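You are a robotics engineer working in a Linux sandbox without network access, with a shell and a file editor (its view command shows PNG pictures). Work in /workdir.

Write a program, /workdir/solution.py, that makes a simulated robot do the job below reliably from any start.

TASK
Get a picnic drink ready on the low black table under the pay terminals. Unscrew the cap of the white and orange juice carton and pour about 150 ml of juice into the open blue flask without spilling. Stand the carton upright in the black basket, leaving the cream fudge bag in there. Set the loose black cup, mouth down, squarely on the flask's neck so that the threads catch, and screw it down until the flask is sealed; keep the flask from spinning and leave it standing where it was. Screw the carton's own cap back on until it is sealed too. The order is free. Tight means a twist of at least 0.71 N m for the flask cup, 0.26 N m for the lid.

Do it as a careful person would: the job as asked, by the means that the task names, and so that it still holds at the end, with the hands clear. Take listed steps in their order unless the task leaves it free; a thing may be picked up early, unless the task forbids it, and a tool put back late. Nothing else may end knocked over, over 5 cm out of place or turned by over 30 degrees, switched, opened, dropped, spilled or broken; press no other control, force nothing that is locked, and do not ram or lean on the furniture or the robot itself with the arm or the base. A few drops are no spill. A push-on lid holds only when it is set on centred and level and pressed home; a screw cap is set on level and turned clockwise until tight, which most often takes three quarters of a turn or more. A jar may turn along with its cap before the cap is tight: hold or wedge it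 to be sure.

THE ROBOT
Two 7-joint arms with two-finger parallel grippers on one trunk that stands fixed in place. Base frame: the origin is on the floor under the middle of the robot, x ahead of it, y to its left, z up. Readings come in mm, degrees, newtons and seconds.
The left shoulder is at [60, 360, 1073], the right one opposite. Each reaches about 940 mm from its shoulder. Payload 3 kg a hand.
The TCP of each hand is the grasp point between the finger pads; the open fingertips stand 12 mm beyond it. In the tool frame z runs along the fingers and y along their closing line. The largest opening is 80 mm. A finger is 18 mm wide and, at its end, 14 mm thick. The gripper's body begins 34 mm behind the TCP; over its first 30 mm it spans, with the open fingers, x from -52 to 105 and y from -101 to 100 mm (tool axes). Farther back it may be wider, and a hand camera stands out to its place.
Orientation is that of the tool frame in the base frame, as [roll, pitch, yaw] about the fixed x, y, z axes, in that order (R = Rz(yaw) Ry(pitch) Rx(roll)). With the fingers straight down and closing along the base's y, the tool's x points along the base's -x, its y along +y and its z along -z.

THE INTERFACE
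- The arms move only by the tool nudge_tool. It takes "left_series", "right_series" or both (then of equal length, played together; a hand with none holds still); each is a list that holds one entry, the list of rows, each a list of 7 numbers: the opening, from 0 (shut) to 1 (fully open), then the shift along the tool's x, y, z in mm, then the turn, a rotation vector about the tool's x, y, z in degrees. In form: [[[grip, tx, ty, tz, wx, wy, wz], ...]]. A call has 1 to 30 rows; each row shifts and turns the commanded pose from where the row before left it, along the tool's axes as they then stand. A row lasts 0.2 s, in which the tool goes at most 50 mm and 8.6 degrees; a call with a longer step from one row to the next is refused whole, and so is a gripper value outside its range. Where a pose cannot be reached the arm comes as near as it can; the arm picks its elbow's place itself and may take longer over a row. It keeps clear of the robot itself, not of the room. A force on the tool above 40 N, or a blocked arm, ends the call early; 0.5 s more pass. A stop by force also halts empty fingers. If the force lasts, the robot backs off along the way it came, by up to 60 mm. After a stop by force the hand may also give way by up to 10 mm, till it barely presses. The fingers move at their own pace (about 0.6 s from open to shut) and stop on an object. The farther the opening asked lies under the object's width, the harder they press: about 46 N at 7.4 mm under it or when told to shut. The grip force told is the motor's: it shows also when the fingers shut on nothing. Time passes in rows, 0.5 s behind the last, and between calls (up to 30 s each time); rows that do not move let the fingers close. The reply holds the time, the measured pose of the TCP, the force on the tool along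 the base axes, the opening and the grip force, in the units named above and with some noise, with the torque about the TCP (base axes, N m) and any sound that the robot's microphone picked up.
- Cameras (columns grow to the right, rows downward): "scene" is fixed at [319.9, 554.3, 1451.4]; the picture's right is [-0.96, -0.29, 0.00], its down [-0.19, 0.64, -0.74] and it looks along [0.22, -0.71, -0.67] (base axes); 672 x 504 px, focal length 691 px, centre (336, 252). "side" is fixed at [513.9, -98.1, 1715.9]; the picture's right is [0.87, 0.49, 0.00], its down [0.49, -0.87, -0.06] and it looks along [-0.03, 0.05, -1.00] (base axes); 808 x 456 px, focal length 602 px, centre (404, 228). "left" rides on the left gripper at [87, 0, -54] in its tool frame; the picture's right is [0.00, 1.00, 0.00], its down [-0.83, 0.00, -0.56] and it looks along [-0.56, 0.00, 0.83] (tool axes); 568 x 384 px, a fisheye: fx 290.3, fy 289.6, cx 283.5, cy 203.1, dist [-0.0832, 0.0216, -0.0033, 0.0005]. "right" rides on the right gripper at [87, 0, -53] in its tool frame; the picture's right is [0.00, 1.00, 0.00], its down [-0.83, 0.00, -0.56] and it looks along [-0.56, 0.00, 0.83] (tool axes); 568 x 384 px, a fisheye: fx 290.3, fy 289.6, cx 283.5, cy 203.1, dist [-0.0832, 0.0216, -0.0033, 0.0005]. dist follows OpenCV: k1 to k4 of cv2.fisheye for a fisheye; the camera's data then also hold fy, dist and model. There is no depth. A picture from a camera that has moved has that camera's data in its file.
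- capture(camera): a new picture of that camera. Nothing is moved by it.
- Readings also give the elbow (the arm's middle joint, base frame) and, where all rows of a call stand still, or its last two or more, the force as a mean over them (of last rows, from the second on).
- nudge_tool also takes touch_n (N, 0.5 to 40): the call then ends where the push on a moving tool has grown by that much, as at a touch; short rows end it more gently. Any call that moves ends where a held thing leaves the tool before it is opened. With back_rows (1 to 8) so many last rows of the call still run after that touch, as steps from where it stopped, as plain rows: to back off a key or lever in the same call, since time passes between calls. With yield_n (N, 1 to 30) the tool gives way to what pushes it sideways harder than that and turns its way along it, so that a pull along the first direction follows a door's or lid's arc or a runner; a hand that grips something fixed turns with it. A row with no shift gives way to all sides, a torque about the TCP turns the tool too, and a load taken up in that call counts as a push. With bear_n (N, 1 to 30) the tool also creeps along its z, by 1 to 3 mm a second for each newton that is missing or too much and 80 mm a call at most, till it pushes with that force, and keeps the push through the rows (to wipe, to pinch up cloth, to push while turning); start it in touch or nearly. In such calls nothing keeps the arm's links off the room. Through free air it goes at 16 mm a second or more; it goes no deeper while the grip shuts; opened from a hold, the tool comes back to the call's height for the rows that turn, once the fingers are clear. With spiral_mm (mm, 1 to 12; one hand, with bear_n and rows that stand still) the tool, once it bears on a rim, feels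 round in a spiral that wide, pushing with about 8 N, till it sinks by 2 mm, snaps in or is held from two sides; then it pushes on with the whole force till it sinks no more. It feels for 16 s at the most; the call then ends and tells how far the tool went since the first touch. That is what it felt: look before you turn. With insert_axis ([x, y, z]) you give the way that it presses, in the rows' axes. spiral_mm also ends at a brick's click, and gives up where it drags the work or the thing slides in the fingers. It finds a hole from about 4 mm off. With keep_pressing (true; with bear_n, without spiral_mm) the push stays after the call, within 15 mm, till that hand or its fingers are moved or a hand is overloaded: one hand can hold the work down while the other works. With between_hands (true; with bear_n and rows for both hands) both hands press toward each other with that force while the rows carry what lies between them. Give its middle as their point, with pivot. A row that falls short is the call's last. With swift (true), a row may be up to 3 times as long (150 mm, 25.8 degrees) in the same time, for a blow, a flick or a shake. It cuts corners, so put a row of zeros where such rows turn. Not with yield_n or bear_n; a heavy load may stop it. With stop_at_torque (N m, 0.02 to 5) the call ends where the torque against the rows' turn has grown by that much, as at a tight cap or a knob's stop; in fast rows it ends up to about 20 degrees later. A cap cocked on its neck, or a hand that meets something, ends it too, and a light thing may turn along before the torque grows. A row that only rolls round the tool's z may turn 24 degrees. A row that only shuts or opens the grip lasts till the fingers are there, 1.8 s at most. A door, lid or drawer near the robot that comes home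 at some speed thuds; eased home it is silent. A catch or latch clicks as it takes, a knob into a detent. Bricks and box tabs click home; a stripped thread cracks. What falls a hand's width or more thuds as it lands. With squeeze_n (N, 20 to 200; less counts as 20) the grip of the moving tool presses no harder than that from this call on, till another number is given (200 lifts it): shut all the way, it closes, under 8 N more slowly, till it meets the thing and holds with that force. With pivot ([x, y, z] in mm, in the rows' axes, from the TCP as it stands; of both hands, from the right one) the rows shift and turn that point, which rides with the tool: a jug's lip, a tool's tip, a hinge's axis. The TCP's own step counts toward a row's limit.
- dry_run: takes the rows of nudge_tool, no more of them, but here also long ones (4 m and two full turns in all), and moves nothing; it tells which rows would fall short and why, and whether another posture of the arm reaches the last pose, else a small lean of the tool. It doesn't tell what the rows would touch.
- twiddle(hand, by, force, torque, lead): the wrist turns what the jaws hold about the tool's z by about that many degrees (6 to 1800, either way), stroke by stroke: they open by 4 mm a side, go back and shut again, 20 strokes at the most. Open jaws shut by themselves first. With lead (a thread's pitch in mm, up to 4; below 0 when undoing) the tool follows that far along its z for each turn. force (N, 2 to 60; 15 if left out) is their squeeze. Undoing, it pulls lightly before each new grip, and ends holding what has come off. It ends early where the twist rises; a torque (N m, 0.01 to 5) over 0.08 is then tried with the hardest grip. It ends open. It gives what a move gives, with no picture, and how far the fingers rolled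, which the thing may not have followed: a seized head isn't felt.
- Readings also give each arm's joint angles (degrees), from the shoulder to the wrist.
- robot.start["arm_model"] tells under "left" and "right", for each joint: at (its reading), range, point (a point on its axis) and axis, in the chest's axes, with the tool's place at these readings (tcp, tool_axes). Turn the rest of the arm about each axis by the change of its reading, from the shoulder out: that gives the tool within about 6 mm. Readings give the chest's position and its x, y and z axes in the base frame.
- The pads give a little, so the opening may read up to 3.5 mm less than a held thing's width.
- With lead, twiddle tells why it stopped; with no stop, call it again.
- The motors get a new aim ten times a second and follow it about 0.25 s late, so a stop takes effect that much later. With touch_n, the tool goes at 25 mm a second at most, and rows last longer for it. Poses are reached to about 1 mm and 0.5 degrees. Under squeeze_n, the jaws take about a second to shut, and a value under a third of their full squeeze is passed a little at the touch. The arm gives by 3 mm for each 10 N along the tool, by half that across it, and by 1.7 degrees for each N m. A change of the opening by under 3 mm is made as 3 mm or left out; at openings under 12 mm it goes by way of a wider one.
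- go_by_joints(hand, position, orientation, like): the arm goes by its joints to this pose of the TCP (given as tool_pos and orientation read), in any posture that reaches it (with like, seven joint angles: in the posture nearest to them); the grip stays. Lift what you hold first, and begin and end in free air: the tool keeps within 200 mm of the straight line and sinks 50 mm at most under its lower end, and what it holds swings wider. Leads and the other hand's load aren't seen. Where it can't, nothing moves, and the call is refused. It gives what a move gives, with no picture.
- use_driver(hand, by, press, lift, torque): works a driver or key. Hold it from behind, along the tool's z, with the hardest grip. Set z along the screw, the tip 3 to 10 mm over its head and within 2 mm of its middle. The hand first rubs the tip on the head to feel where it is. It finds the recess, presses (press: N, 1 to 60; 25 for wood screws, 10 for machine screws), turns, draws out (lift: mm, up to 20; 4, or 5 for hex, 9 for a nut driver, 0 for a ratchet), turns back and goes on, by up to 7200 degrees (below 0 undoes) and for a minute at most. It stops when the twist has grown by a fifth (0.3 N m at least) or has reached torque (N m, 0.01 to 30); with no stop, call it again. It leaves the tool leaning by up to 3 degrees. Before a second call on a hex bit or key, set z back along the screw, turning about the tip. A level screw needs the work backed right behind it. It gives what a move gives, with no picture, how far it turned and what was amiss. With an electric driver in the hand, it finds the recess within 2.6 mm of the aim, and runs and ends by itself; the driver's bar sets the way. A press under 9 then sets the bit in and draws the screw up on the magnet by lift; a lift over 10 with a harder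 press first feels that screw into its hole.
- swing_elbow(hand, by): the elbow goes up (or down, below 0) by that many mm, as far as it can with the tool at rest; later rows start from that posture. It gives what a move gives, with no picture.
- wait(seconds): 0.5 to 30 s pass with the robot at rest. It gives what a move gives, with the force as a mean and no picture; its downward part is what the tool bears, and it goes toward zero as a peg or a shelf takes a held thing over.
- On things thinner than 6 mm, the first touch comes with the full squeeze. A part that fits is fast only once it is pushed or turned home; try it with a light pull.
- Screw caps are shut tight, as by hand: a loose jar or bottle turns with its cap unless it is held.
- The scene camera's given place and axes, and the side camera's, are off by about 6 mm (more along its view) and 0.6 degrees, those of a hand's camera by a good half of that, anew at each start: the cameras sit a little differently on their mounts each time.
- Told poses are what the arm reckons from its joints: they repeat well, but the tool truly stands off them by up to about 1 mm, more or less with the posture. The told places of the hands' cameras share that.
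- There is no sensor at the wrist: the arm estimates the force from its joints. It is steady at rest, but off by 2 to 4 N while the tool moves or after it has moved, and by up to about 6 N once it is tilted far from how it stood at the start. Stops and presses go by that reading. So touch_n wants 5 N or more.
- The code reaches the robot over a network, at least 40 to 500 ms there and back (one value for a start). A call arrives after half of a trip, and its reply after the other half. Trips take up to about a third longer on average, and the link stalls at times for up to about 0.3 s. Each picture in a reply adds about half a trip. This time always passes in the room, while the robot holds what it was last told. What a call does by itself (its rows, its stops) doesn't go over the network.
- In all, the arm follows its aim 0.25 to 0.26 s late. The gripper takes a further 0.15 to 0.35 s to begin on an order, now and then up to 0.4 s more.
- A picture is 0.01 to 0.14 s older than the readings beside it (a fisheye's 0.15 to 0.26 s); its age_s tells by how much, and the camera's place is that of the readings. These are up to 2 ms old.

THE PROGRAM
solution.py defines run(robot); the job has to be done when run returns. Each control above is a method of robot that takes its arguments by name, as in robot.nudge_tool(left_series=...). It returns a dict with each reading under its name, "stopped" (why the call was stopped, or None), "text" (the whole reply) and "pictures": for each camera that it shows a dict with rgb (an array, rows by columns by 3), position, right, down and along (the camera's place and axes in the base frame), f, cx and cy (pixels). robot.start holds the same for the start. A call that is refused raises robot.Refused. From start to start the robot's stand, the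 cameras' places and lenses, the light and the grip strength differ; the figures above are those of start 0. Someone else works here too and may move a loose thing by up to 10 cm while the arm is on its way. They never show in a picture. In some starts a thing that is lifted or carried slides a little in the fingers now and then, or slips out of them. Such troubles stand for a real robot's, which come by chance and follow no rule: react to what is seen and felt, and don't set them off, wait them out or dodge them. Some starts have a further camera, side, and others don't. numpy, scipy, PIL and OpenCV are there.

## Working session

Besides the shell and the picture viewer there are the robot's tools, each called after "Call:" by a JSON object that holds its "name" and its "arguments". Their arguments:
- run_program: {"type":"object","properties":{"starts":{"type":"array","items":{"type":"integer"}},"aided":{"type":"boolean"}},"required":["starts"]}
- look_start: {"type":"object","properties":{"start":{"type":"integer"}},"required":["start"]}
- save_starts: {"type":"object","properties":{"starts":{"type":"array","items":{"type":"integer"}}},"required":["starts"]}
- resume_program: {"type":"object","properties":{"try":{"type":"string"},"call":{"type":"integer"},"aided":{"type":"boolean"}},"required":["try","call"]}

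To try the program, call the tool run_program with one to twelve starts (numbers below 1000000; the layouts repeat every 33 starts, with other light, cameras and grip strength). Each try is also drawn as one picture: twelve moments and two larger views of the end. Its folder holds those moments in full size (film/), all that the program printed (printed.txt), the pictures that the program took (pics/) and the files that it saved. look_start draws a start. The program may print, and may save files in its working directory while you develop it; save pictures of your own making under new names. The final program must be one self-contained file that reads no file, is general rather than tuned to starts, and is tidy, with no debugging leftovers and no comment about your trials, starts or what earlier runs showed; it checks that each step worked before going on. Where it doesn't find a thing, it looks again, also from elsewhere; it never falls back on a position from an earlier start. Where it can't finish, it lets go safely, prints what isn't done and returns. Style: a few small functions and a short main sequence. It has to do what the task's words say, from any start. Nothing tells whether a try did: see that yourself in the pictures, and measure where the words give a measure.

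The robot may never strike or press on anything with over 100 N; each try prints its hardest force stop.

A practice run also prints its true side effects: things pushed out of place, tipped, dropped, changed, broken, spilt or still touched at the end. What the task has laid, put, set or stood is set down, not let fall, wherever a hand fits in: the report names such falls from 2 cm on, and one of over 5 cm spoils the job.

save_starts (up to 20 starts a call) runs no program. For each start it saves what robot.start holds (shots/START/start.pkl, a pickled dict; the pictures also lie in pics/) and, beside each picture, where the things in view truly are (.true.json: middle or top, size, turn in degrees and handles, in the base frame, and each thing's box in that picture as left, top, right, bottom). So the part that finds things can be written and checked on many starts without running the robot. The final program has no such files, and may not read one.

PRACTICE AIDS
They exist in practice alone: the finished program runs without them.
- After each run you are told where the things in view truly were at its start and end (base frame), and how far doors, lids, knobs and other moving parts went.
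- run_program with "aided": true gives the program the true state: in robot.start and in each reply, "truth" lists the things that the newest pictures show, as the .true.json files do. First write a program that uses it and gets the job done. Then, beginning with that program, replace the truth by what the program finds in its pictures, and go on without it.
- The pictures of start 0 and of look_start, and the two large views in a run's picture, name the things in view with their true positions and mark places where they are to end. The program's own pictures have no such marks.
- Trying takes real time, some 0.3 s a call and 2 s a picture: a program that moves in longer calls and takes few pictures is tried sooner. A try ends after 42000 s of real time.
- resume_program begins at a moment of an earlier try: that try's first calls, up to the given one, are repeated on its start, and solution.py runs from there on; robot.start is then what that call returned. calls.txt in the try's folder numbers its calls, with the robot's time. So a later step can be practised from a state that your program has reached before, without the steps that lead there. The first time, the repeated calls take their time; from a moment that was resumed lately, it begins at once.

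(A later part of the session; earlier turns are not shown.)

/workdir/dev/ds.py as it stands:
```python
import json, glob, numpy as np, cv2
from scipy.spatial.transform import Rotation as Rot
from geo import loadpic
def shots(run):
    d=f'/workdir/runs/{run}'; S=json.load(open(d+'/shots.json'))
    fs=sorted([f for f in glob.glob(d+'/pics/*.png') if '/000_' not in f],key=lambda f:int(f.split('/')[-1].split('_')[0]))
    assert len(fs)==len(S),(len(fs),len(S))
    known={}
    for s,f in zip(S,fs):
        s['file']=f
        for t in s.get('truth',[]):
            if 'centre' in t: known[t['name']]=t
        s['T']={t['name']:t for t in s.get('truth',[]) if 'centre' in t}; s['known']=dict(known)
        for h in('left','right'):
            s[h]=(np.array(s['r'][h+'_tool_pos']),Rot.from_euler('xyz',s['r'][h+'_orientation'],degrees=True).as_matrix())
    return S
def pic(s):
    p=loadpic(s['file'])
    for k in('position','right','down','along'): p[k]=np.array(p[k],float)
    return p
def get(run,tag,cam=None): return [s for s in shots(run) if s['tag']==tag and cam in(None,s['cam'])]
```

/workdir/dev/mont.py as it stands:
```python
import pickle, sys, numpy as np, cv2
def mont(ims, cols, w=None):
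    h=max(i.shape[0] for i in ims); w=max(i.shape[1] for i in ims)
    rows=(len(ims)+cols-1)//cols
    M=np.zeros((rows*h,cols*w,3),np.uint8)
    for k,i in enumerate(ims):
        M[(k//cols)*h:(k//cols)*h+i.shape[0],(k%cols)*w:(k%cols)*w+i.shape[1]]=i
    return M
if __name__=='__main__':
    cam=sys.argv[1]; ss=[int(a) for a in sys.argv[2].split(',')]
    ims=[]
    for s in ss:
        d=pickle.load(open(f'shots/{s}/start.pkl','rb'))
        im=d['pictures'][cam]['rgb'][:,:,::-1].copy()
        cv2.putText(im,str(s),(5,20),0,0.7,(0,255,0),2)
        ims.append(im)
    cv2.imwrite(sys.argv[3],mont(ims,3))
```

View /workdir/dev/m1.png

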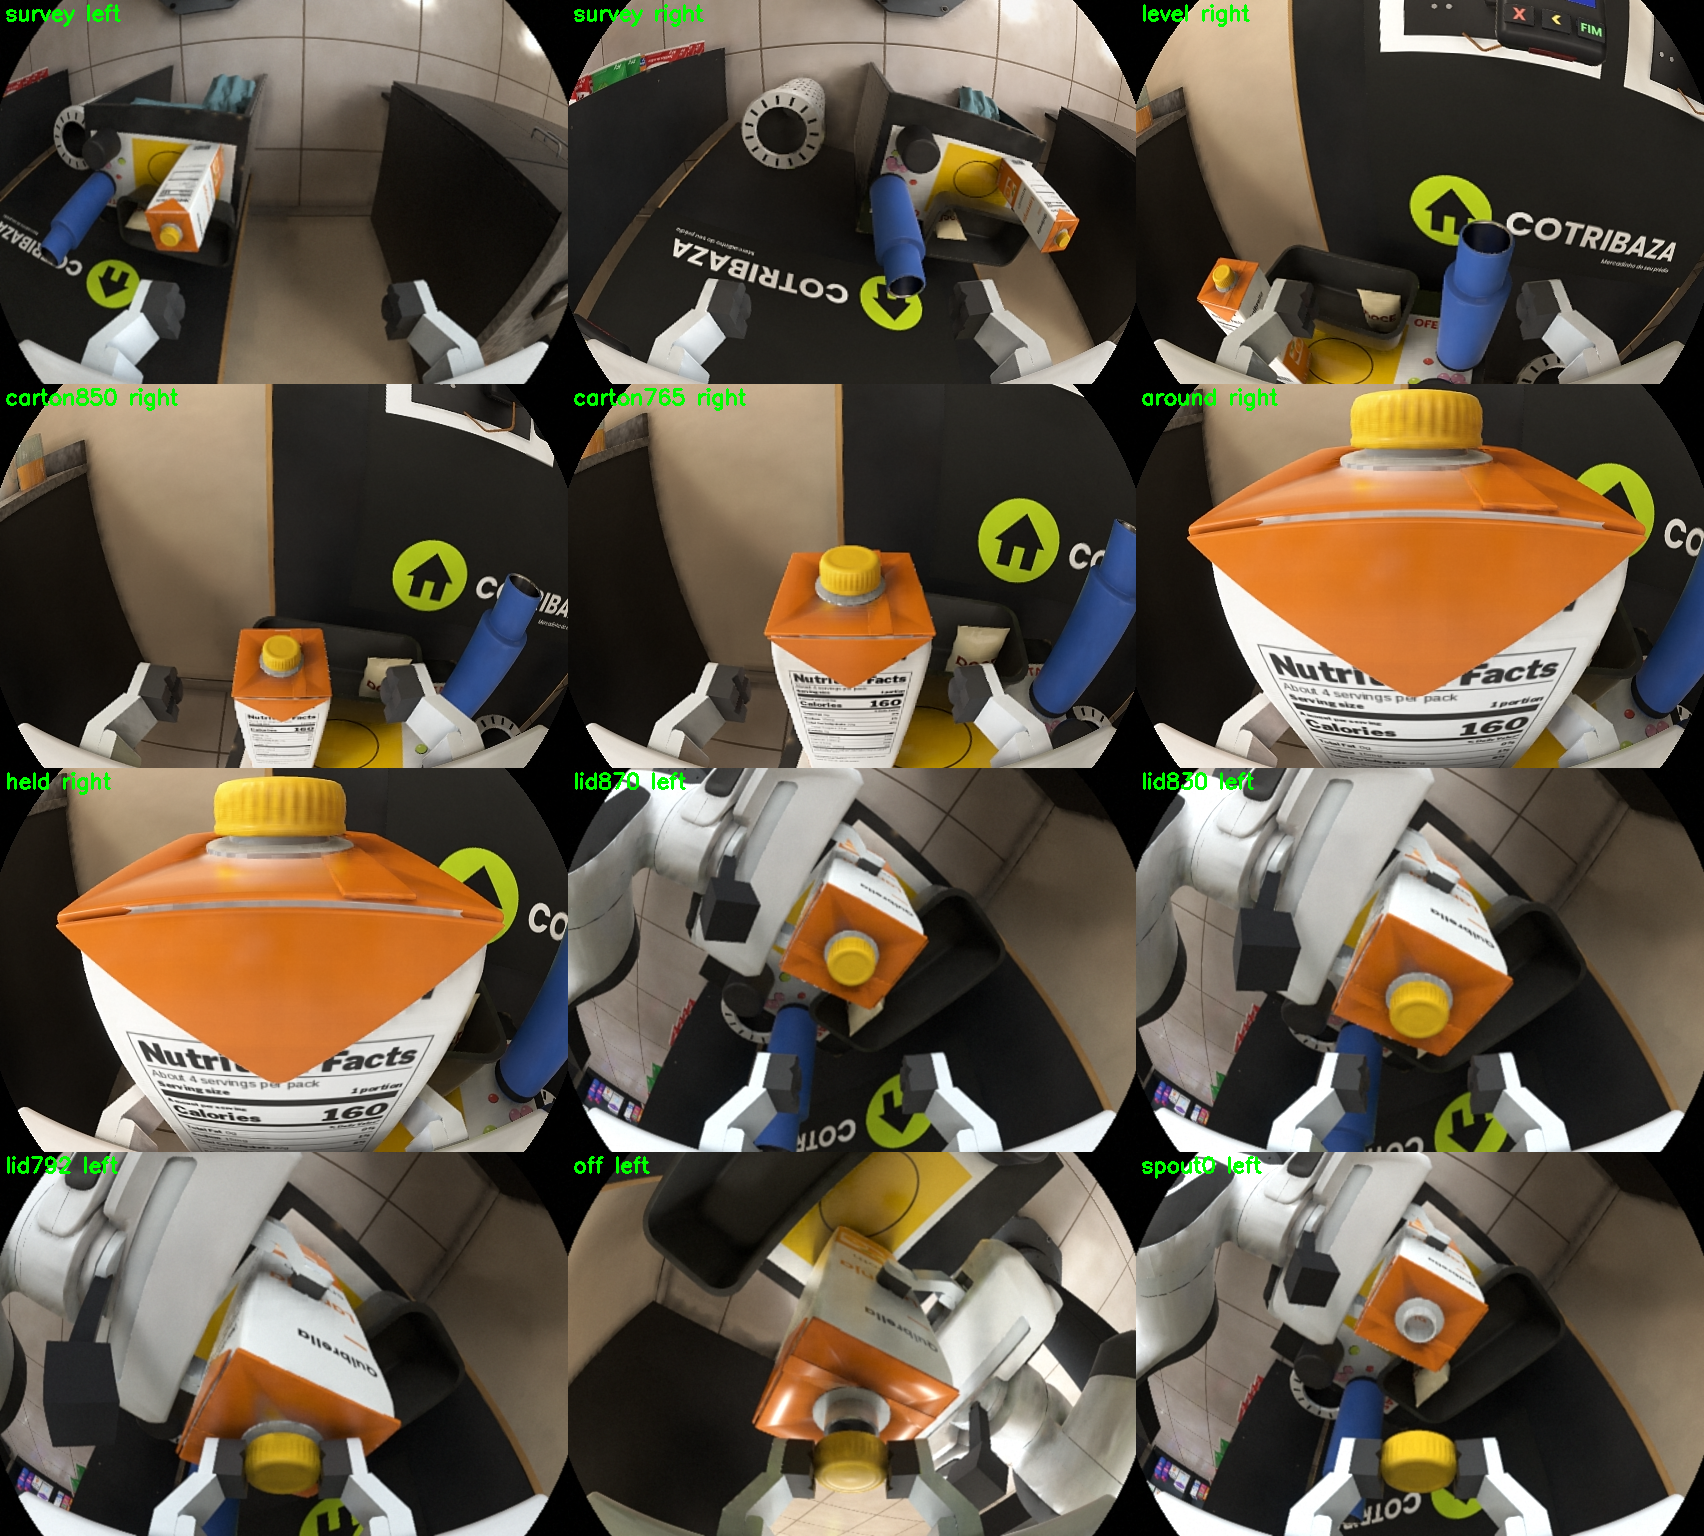

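View /workdir/dev/m2.png

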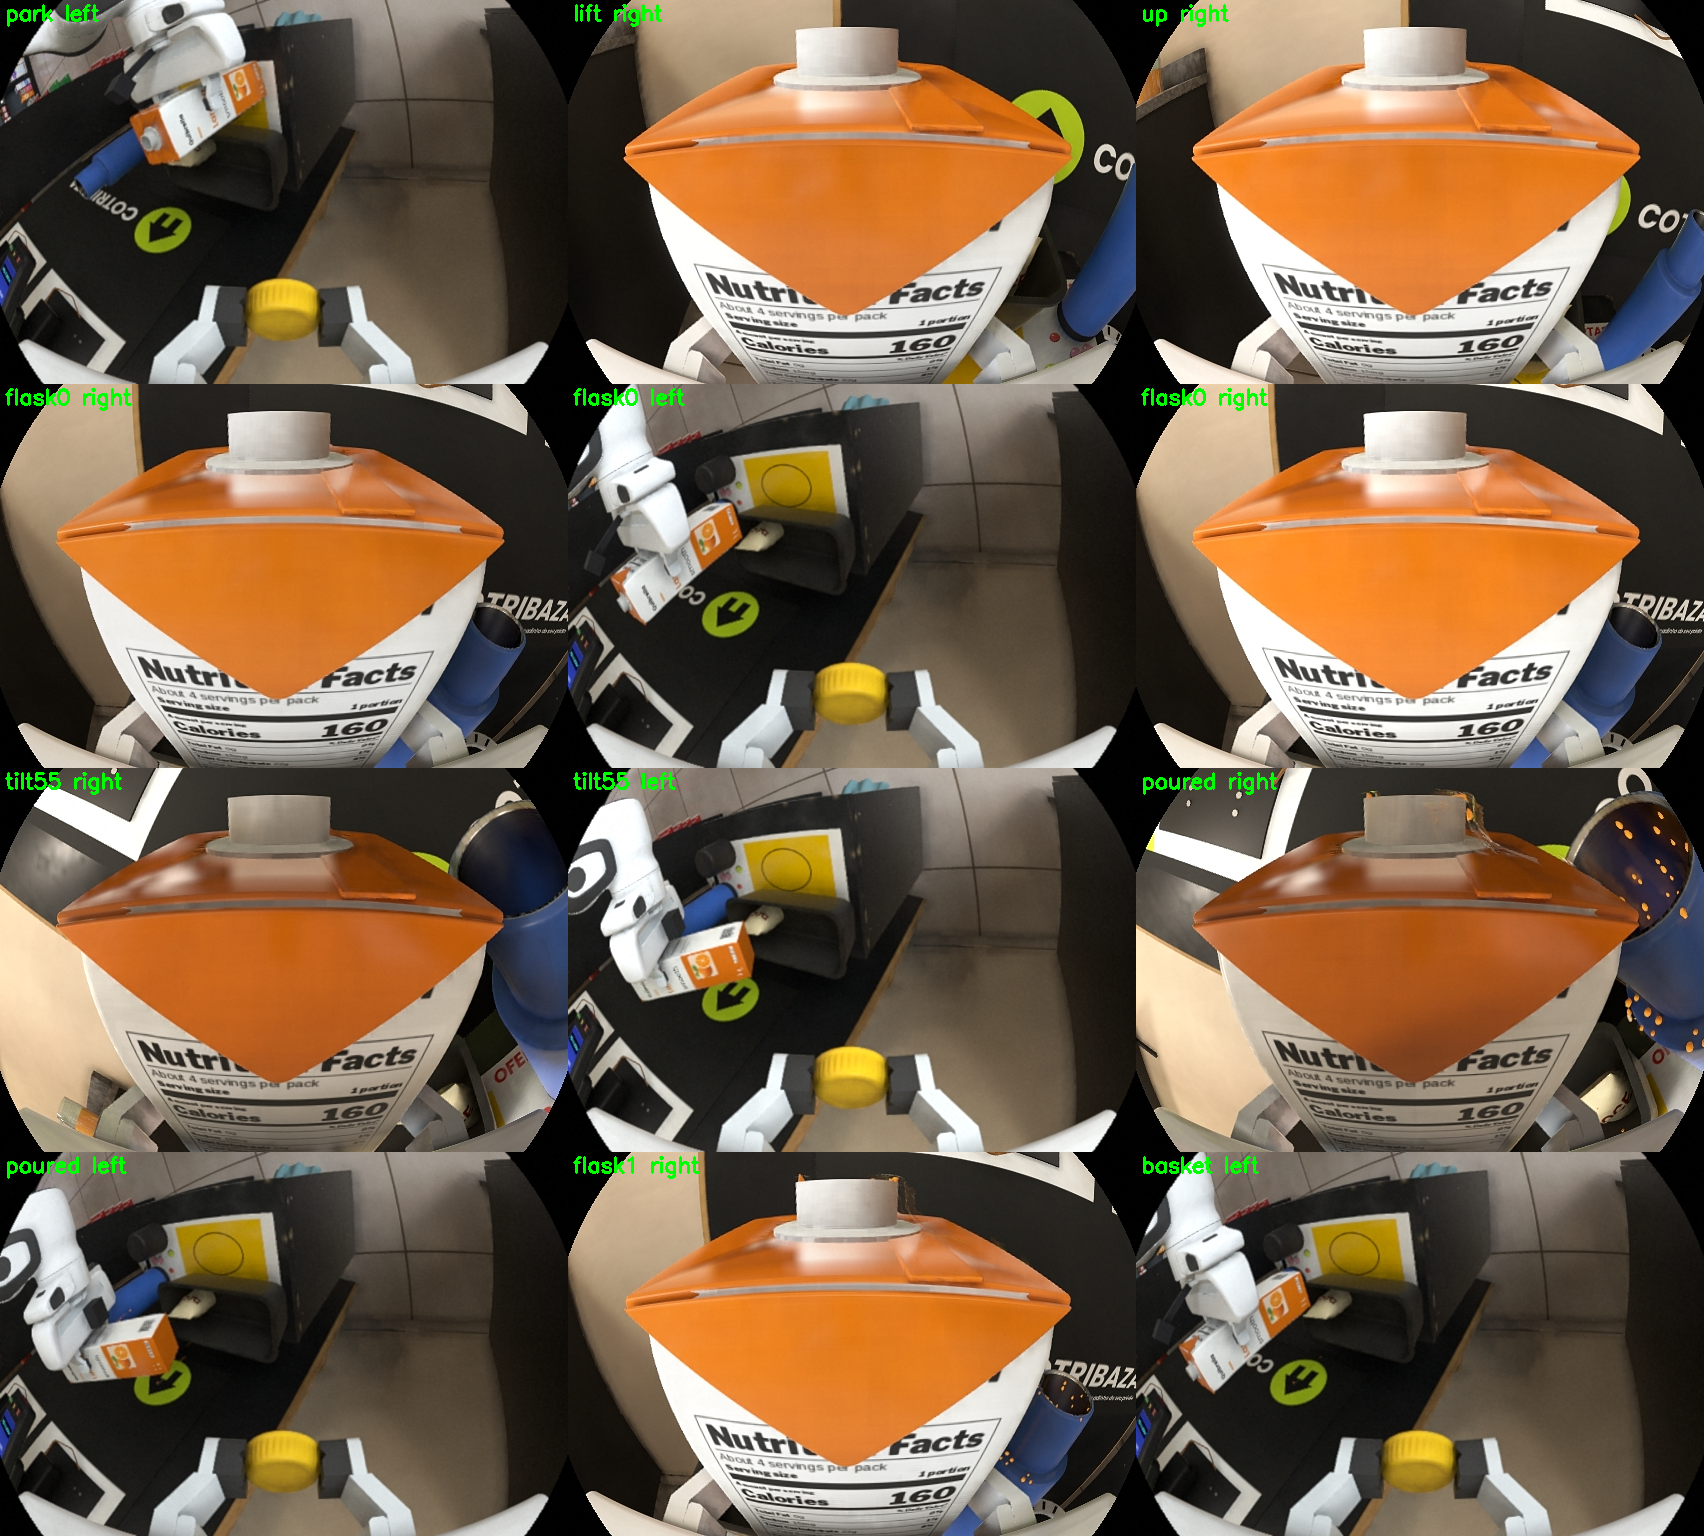

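View /workdir/dev/m3.png

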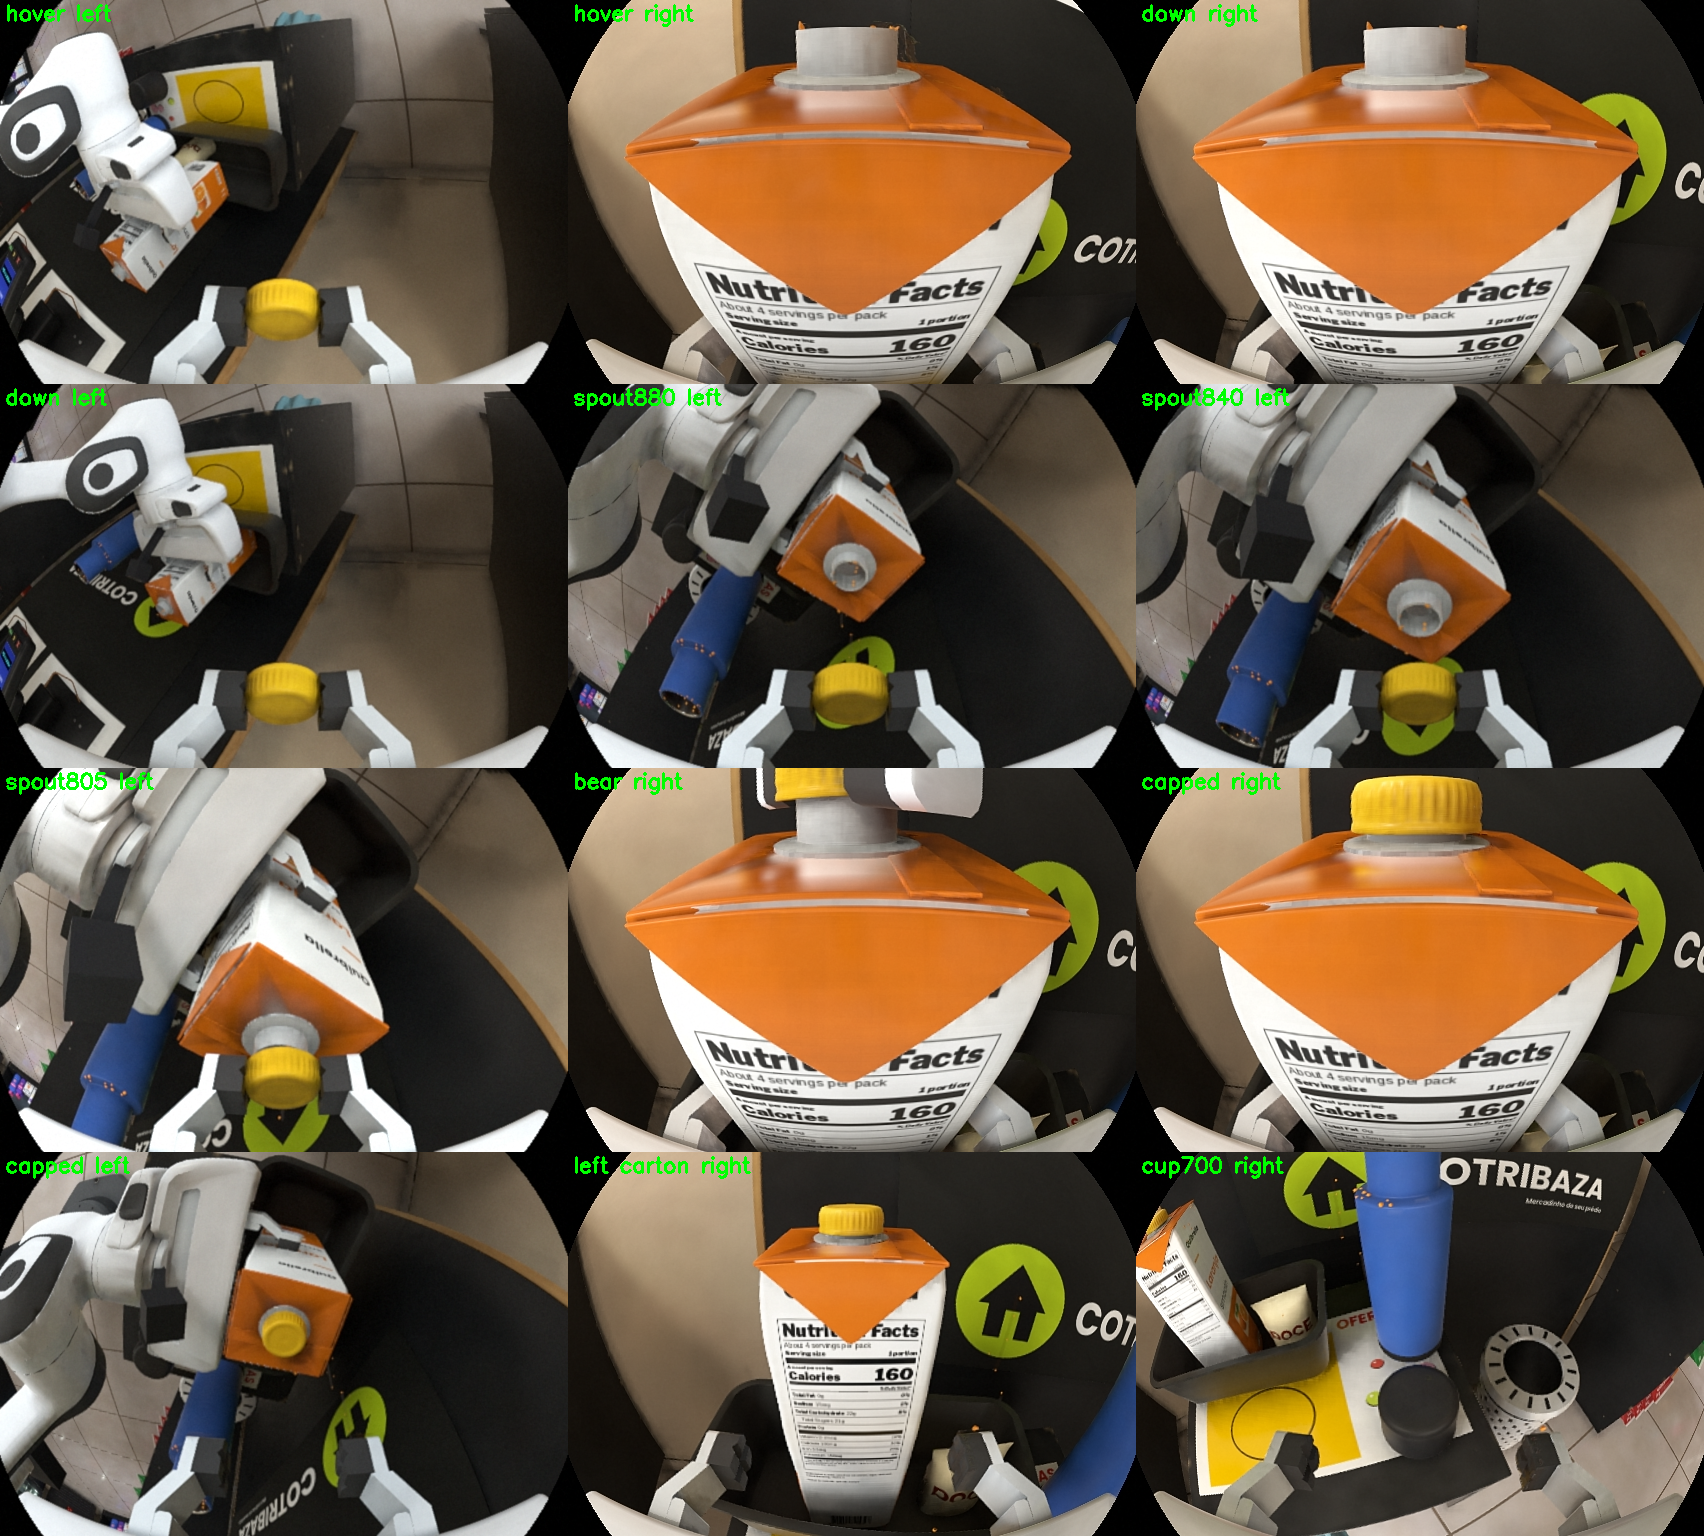

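View /workdir/dev/m4.png

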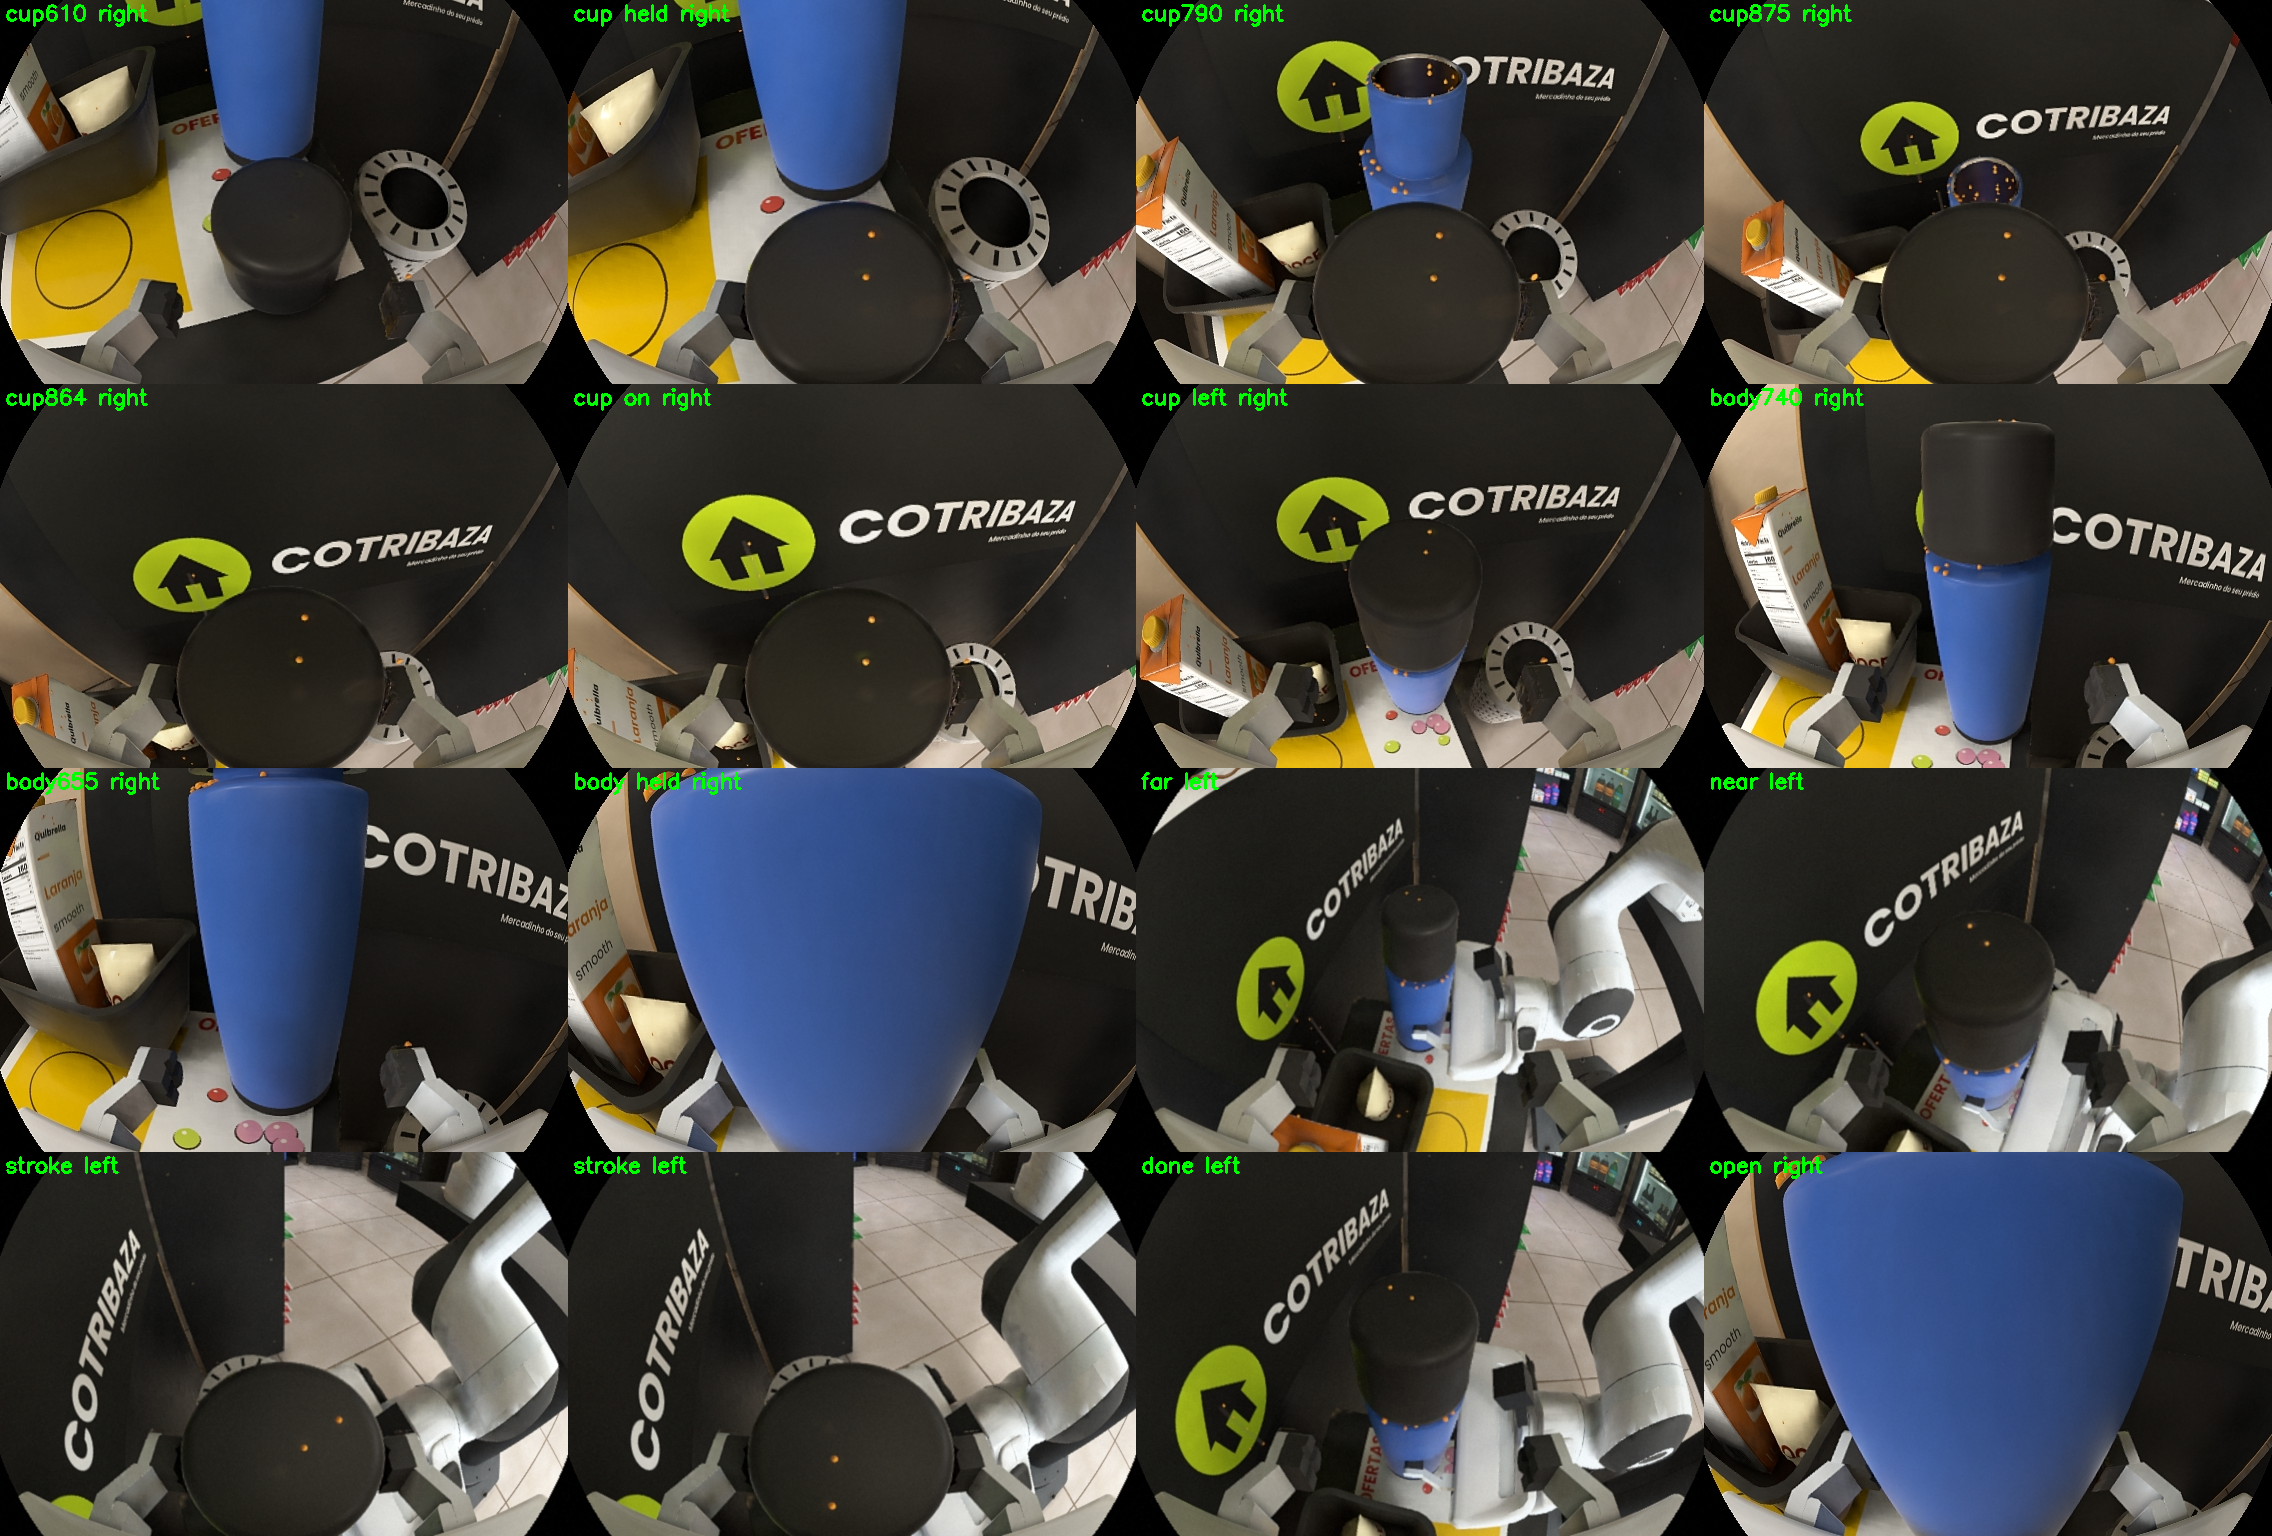

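```bash
cd /workdir/dev; python -c "
from ds import *
from mont import mont
ims=[];im2=[]
for st in range(5,17):
    s=get(f'011_start{st}','poured','right')[0]; a=pic(s)['rgb'][:,:,::-1].copy()[:330,284:]
    g=get(f'011_start{st}','cup790','right')
    b=pic(g[0])['rgb'][:,:,::-1].copy()[:330,180:400]
    ims.append(cv2.putText(np.hstack([a,b]),str(st),(5,20),0,0.7,(0,255,0),2))
cv2.imwrite('m1.png',mont(ims,3))
"; cat ../runs/011_start5/printed.txt | grep -v '^M' | sed -n '30,90p' | cut -c1-200
```

```text
  poured 42 rate 11.4
  poured 56 rate 12.5
  poured 65 rate 8.2
N 96.1 116.1 -6.1 -0.4 -5.1
  poured 96 rate 9.8
  poured 107 rate 9.8
  poured 115 rate 7.1
  poured 121 rate 4.9
  poured 126 rate 4.5
  poured 131 rate 4.1
  poured 137 rate 5.3
  poured 142 rate 4.1
BACK 3 126.5
   T {'name': 'juice carton', 'centre': [641.0, -27.0, 809.0], 'yaw': 170.0, 'tilt': 64, 'foot_top_z': [726.0, 891.0]}
133.8  right p[588.3  12.7 829.8] o[-62.1, -89.9, -127.9] q[  63.   46.  -14.  113. -112.   72.  -16.] f[-5.7 -0.4 -3.2] m[0.1  0.02 0.49] w65.6 gf23.4 stop=None
WEIGH -3.629 0.46 [np.float64(-2.9), np.float64(-2.5), np.float64(-4.0), np.float64(-3.6), np.float64(-3.8), np.float64(-3.7), np.float64(-3.4), np.float64(-3.4), np.float64(-3.7), np.float64(-4.4), n
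147.6  right p[688.1  71.5 808.7] o[-155.3, -89.6, -31.8] q[  56.   60.  -14.   87. -115.   63.  -24.] f[-5.7 -0.8 -3.9] m[0.01 0.04 0.45] w65.6 gf23.7 stop=None
   T {'name': 'juice carton', 'centre': [697.0, 70.0, 781.0], 'yaw': 173.0, 'tilt': 0, 'foot_top_z': [664.0, 897.0]}
149.6  right p[689.7  70.1 717.9] o[-140.2, -89.7, -46.9] q[  54.   74.  -12.   76. -114.   65.  -22.] f[-5.7 -0.9 -2.8] m[-0.02  0.27  0.59] w65.6 gf24.4 stop=None
   >> stopped in row 12 (right hand): the force on the tool changed by as much as was asked; the commanded pose now lies on the row's line, as far along as the tool got
152.6 down right p[689.3  70.3 704.8] o[-158.8, -89.6, -28.3] q[  54.   76.  -12.   73. -114.   65.  -22.] f[-6.   0.5 -3.8] m[-0.16  0.23  0.46] w65.6 gf24.1 stop=stopped in row 12 (right hand): the 
   T {'name': 'lid', 'centre': [698.0, 69.0, 875.0], 'yaw': -10.0, 'tilt': 0, 'foot_top_z': [869.0, 880.0]}
   T {'name': 'juice carton', 'centre': [699.0, 69.0, 676.0], 'yaw': 173.0, 'tilt': 0, 'foot_top_z': [559.0, 793.0]}
155.8  left p[699.2  69.4 879.5] o[180.0, 0.2, 119.9] q[ 48.  44. -30.  89.  25.  54. -50.] f[0.2 1.3 0.2] m[-0.45  0.07  0.18] w25.8 gf62.2 stop=None
158.3  left p[699.2  69.3 808.8] o[179.9, 0.1, 119.9] q[ 46.  50. -26.  88.  27.  48. -50.] f[-0.1 -0.2  1.5] m[-0.12  0.21  0.17] w25.8 gf62.4 stop=None
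160.3 bear left p[699.5  69.3 803. ] o[180.0, 0.2, 119.8] q[ 45.  51. -26.  88.  27.  47. -51.] f[-2.6  2.   6.6] m[-0.37  0.18  0.08] w25.8 gf61.8 stop=None
160.3  right p[689.6  70.2 704.8] o[-156.3, -89.5, -30.8] q[  54.   76.  -12.   73. -114.   65.  -22.] f[-4.  -1.2 -1.9] m[-0.11  0.45  0.55] w65.6 gf24.2 stop=None
   >> fingers rolled: 354.0 / strokes: 6 / stopped: the twist at the wrist rose to the torque asked for
206.9 twiddle left p[698.8  68.2 796.5] o[-179.7, -0.4, 97.1] q[ 28.  48.  -4.  88.   4.  44. -60.] f[ 0.1  0.3 -0.7] m[-0.43  0.1   0.11] w41.1 gf0.0 stop=the twist at the wrist rose to the torque as
206.9  right p[689.   70.1 704.5] o[141.9, -89.5, 31.0] q[  54.   76.  -12.   73. -114.   65.  -22.] f[-6.2  0.  -3.2] m[-0.09  0.08  0.55] w65.6 gf24.3 stop=the twist at the wrist rose to the torque 
   T {'name': 'lid', 'centre': [699.0, 69.0, 791.0], 'yaw': 75.0, 'tilt': 0, 'foot_top_z': [785.0, 796.0]}
   T {'name': 'juice carton', 'centre': [699.0, 69.0, 676.0], 'yaw': 173.0, 'tilt': 0, 'foot_top_z': [560.0, 793.0]}
215.8 look right p[444.3 -58.9 734.2] o[-179.7, -68.2, -30.0] q[ 58.  43.  -1. 126. -88.  67. -13.] f[-4.6  1.5 -1.5] m[-0.03 -0.09  0.46] w79.6 gf0.1 stop=None
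217.5 look right p[469.1 -72.1 631.8] o[179.4, -68.0, -29.8] q[ 56.  60.  -3. 113. -91.  65.  -8.] f[-5.  -0.2 -0.2] m[-0.14 -0.03  0.78] w79.6 gf0.0 stop=None
219.3  right p[510.6 -96.  603.6] o[179.3, -67.9, -29.7] q[ 53.  65.  -6. 107. -95.  62.  -8.] f[-5.1  0.  -0.1] m[0.08 0.03 0.63] w79.6 gf0.0 stop=None
221.0 cup right p[510.4 -96.3 603.6] o[179.3, -67.9, -29.7] q[ 53.  65.  -6. 107. -95.  62.  -8.] f[-5.3 -0.6  0.4] m[0.14 0.04 0.68] w72.1 gf31.5 stop=None
   T {'name': 'flask cup', 'centre': [517.0, -100.0, 589.0], 'yaw': 180.0, 'tilt': 0, 'foot_top_z': [556.0, 622.0]}
224.0  right p[514.9 -85.2 789.5] o[179.2, -67.8, -29.6] q[ 54.  35.  -6. 127. -92.  62. -20.] f[-3.9 -0.5 -1. ] m[-0.14  0.12  0.43] w72.1 gf31.4 stop=None
   T {'name': 'flask cup', 'centre': [521.0, -89.0, 774.0], 'yaw': 180.0, 'tilt': 0, 'foot_top_z': [741.0, 808.0]}
   T {'name': 'flask cup', 'centre': [620.0, -144.0, 849.0], 'yaw': 180.0, 'tilt': 0, 'foot_top_z': [816.0, 882.0]}
   T {'name': 'vacuum flask', 'centre': [619.0, -145.0, 682.0], 'yaw': 180.0, 'tilt': 0, 'foot_top_z': [556.0, 809.0]}
227.5  right p[ 613.1 -139.8  864.5] o[179.3, -67.9, -29.6] q[ 46.  28. -12. 124. -99.  54. -29.] f[-5.7 -0.6 -0.4] m[-0.2  -0.08  0.6 ] w72.1 gf30.6 stop=None
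   >> stopped in row 30 (right hand): the force on the tool changed by as much as was asked; the commanded pose now lies on the row's line, as far along as the tool got
234.3 cup on right p[ 613.6 -139.8  806.9] o[179.8, -68.1, -30.1] q[  45.   37.  -11.  120. -101.   55.  -23.] f[-4.4 -0.7 -0.4] m[-0.05  0.16  0.87] w72.1 gf30.4 stop=stopped in row 30 (right hand): 
   T {'name': 'flask cup', 'centre': [620.0, -143.0, 791.0], 'yaw': 180.0, 'tilt': 0, 'foot_top_z': [758.0, 825.0]}
   T {'name': 'flask cup', 'centre': [620.0, -143.0, 791.0], 'yaw': 180.0, 'tilt': 0, 'foot_top_z': [758.0, 825.0]}
242.9  right p[ 612.3 -141.8  656. ] o[-162.2, -90.0, -22.8] q[  51.   68.  -14.  110. -129.   78.    7.] f[-6.3 -1.5 -1. ] m[-0.06  0.04  0.69] w79.9 gf0.0 stop=None
244.7 body right p[ 612.3 -141.7  656.1] o[-160.4, -89.9, -24.6] q[  52.   68.  -14.  110. -129.   78.    7.] f[-6.9 -0.9  0. ] m[-0.02  0.08  0.65] w72.8 gf63.8 stop=None
248.3  left p[619.9  26.6 889.7] o[-179.8, -70.2, -90.0] q[ 25.  34.  -8. 112.  95.  67.  38.] f[ 1.2  0.1 -1.6] m[-0.59  0.14 -0.14] w79.9 gf0.1 stop=None
252.2  left p[ 619.4 -136.   809.7] o[179.1, -69.8, -74.6] q[ 36.  50.   0.  95. 123.  45.  32.] f[ 1.9  0.4 -0.9] m[-0.29  0.15 -0.22] w79.9 gf0.1 stop=None
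257.0 stroke 0 left p[ 622.9 -136.4  809.4] o[-179.6, -69.7, -118.5] q[31. 66. -6. 66. 79. 79. 49.] f[ 3.  -1.3  2. ] m[-0.35  0.12 -0.18] w71.4 gf64.5 stop=None
     R [-7.4  1.1  0.3] [-0.04  0.22 -0.1 ] 72.8
265.2 stroke 1 left p[ 622.2 -136.6  807.6] o[179.9, -69.9, -118.3] q[32. 66. -6. 66. 79. 80. 49.] f[2.8 0.3 2.8] m[-0.29  0.31 -0.43] w71.7 gf64.3 stop=None
     R [-6.7  1.4  1. ] [-0.05  0.22  0.04] 72.8
272.1 stroke 2 left p[ 622.9 -136.6  807.7] o[-179.2, -69.9, -119.2] q[30. 66. -4. 66. 78. 79. 49.] f[ 2.4 -1.1  1.7] m[-0.41  0.14 -0.52] w72.8 gf63.7 stop=None
     R [-6.8 -0.7  0.3] [-0.09  0.22 -0.01] 72.8
   T {'name': 'flask cup', 'centre': [620.0, -142.0, 790.0], 'yaw': 49.0, 'tilt': 0, 'foot_top_z': [757.0, 824.0]}
   T {'name': 'vacuum flask', 'centre': [620.0, -142.0, 682.0], 'yaw': 178.0, 'tilt': 0, 'foot_top_z': [556.0, 809.0]}
280.1 stroke 3 left p[ 623.  -136.5  806.8] o[-179.5, -70.0, -118.5] q[30. 66. -3. 66. 77. 78. 49.] f[ 4.5 -1.8  2.4] m[-0.2  -0.07 -0.25] w71.7 gf64.1 stop=None
     R [-8.5 -1.7  0.5] [-0.22  0.4   0.2 ] 72.8
287.9 stroke 4 left p[ 622.6 -136.3  806.8] o[178.9, -69.8, -117.2] q[29. 66. -1. 66. 76. 78. 50.] f[ 1.3 -0.2  2.7] m[-0.45  0.44 -0.05] w71.4 gf64.1 stop=None
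```

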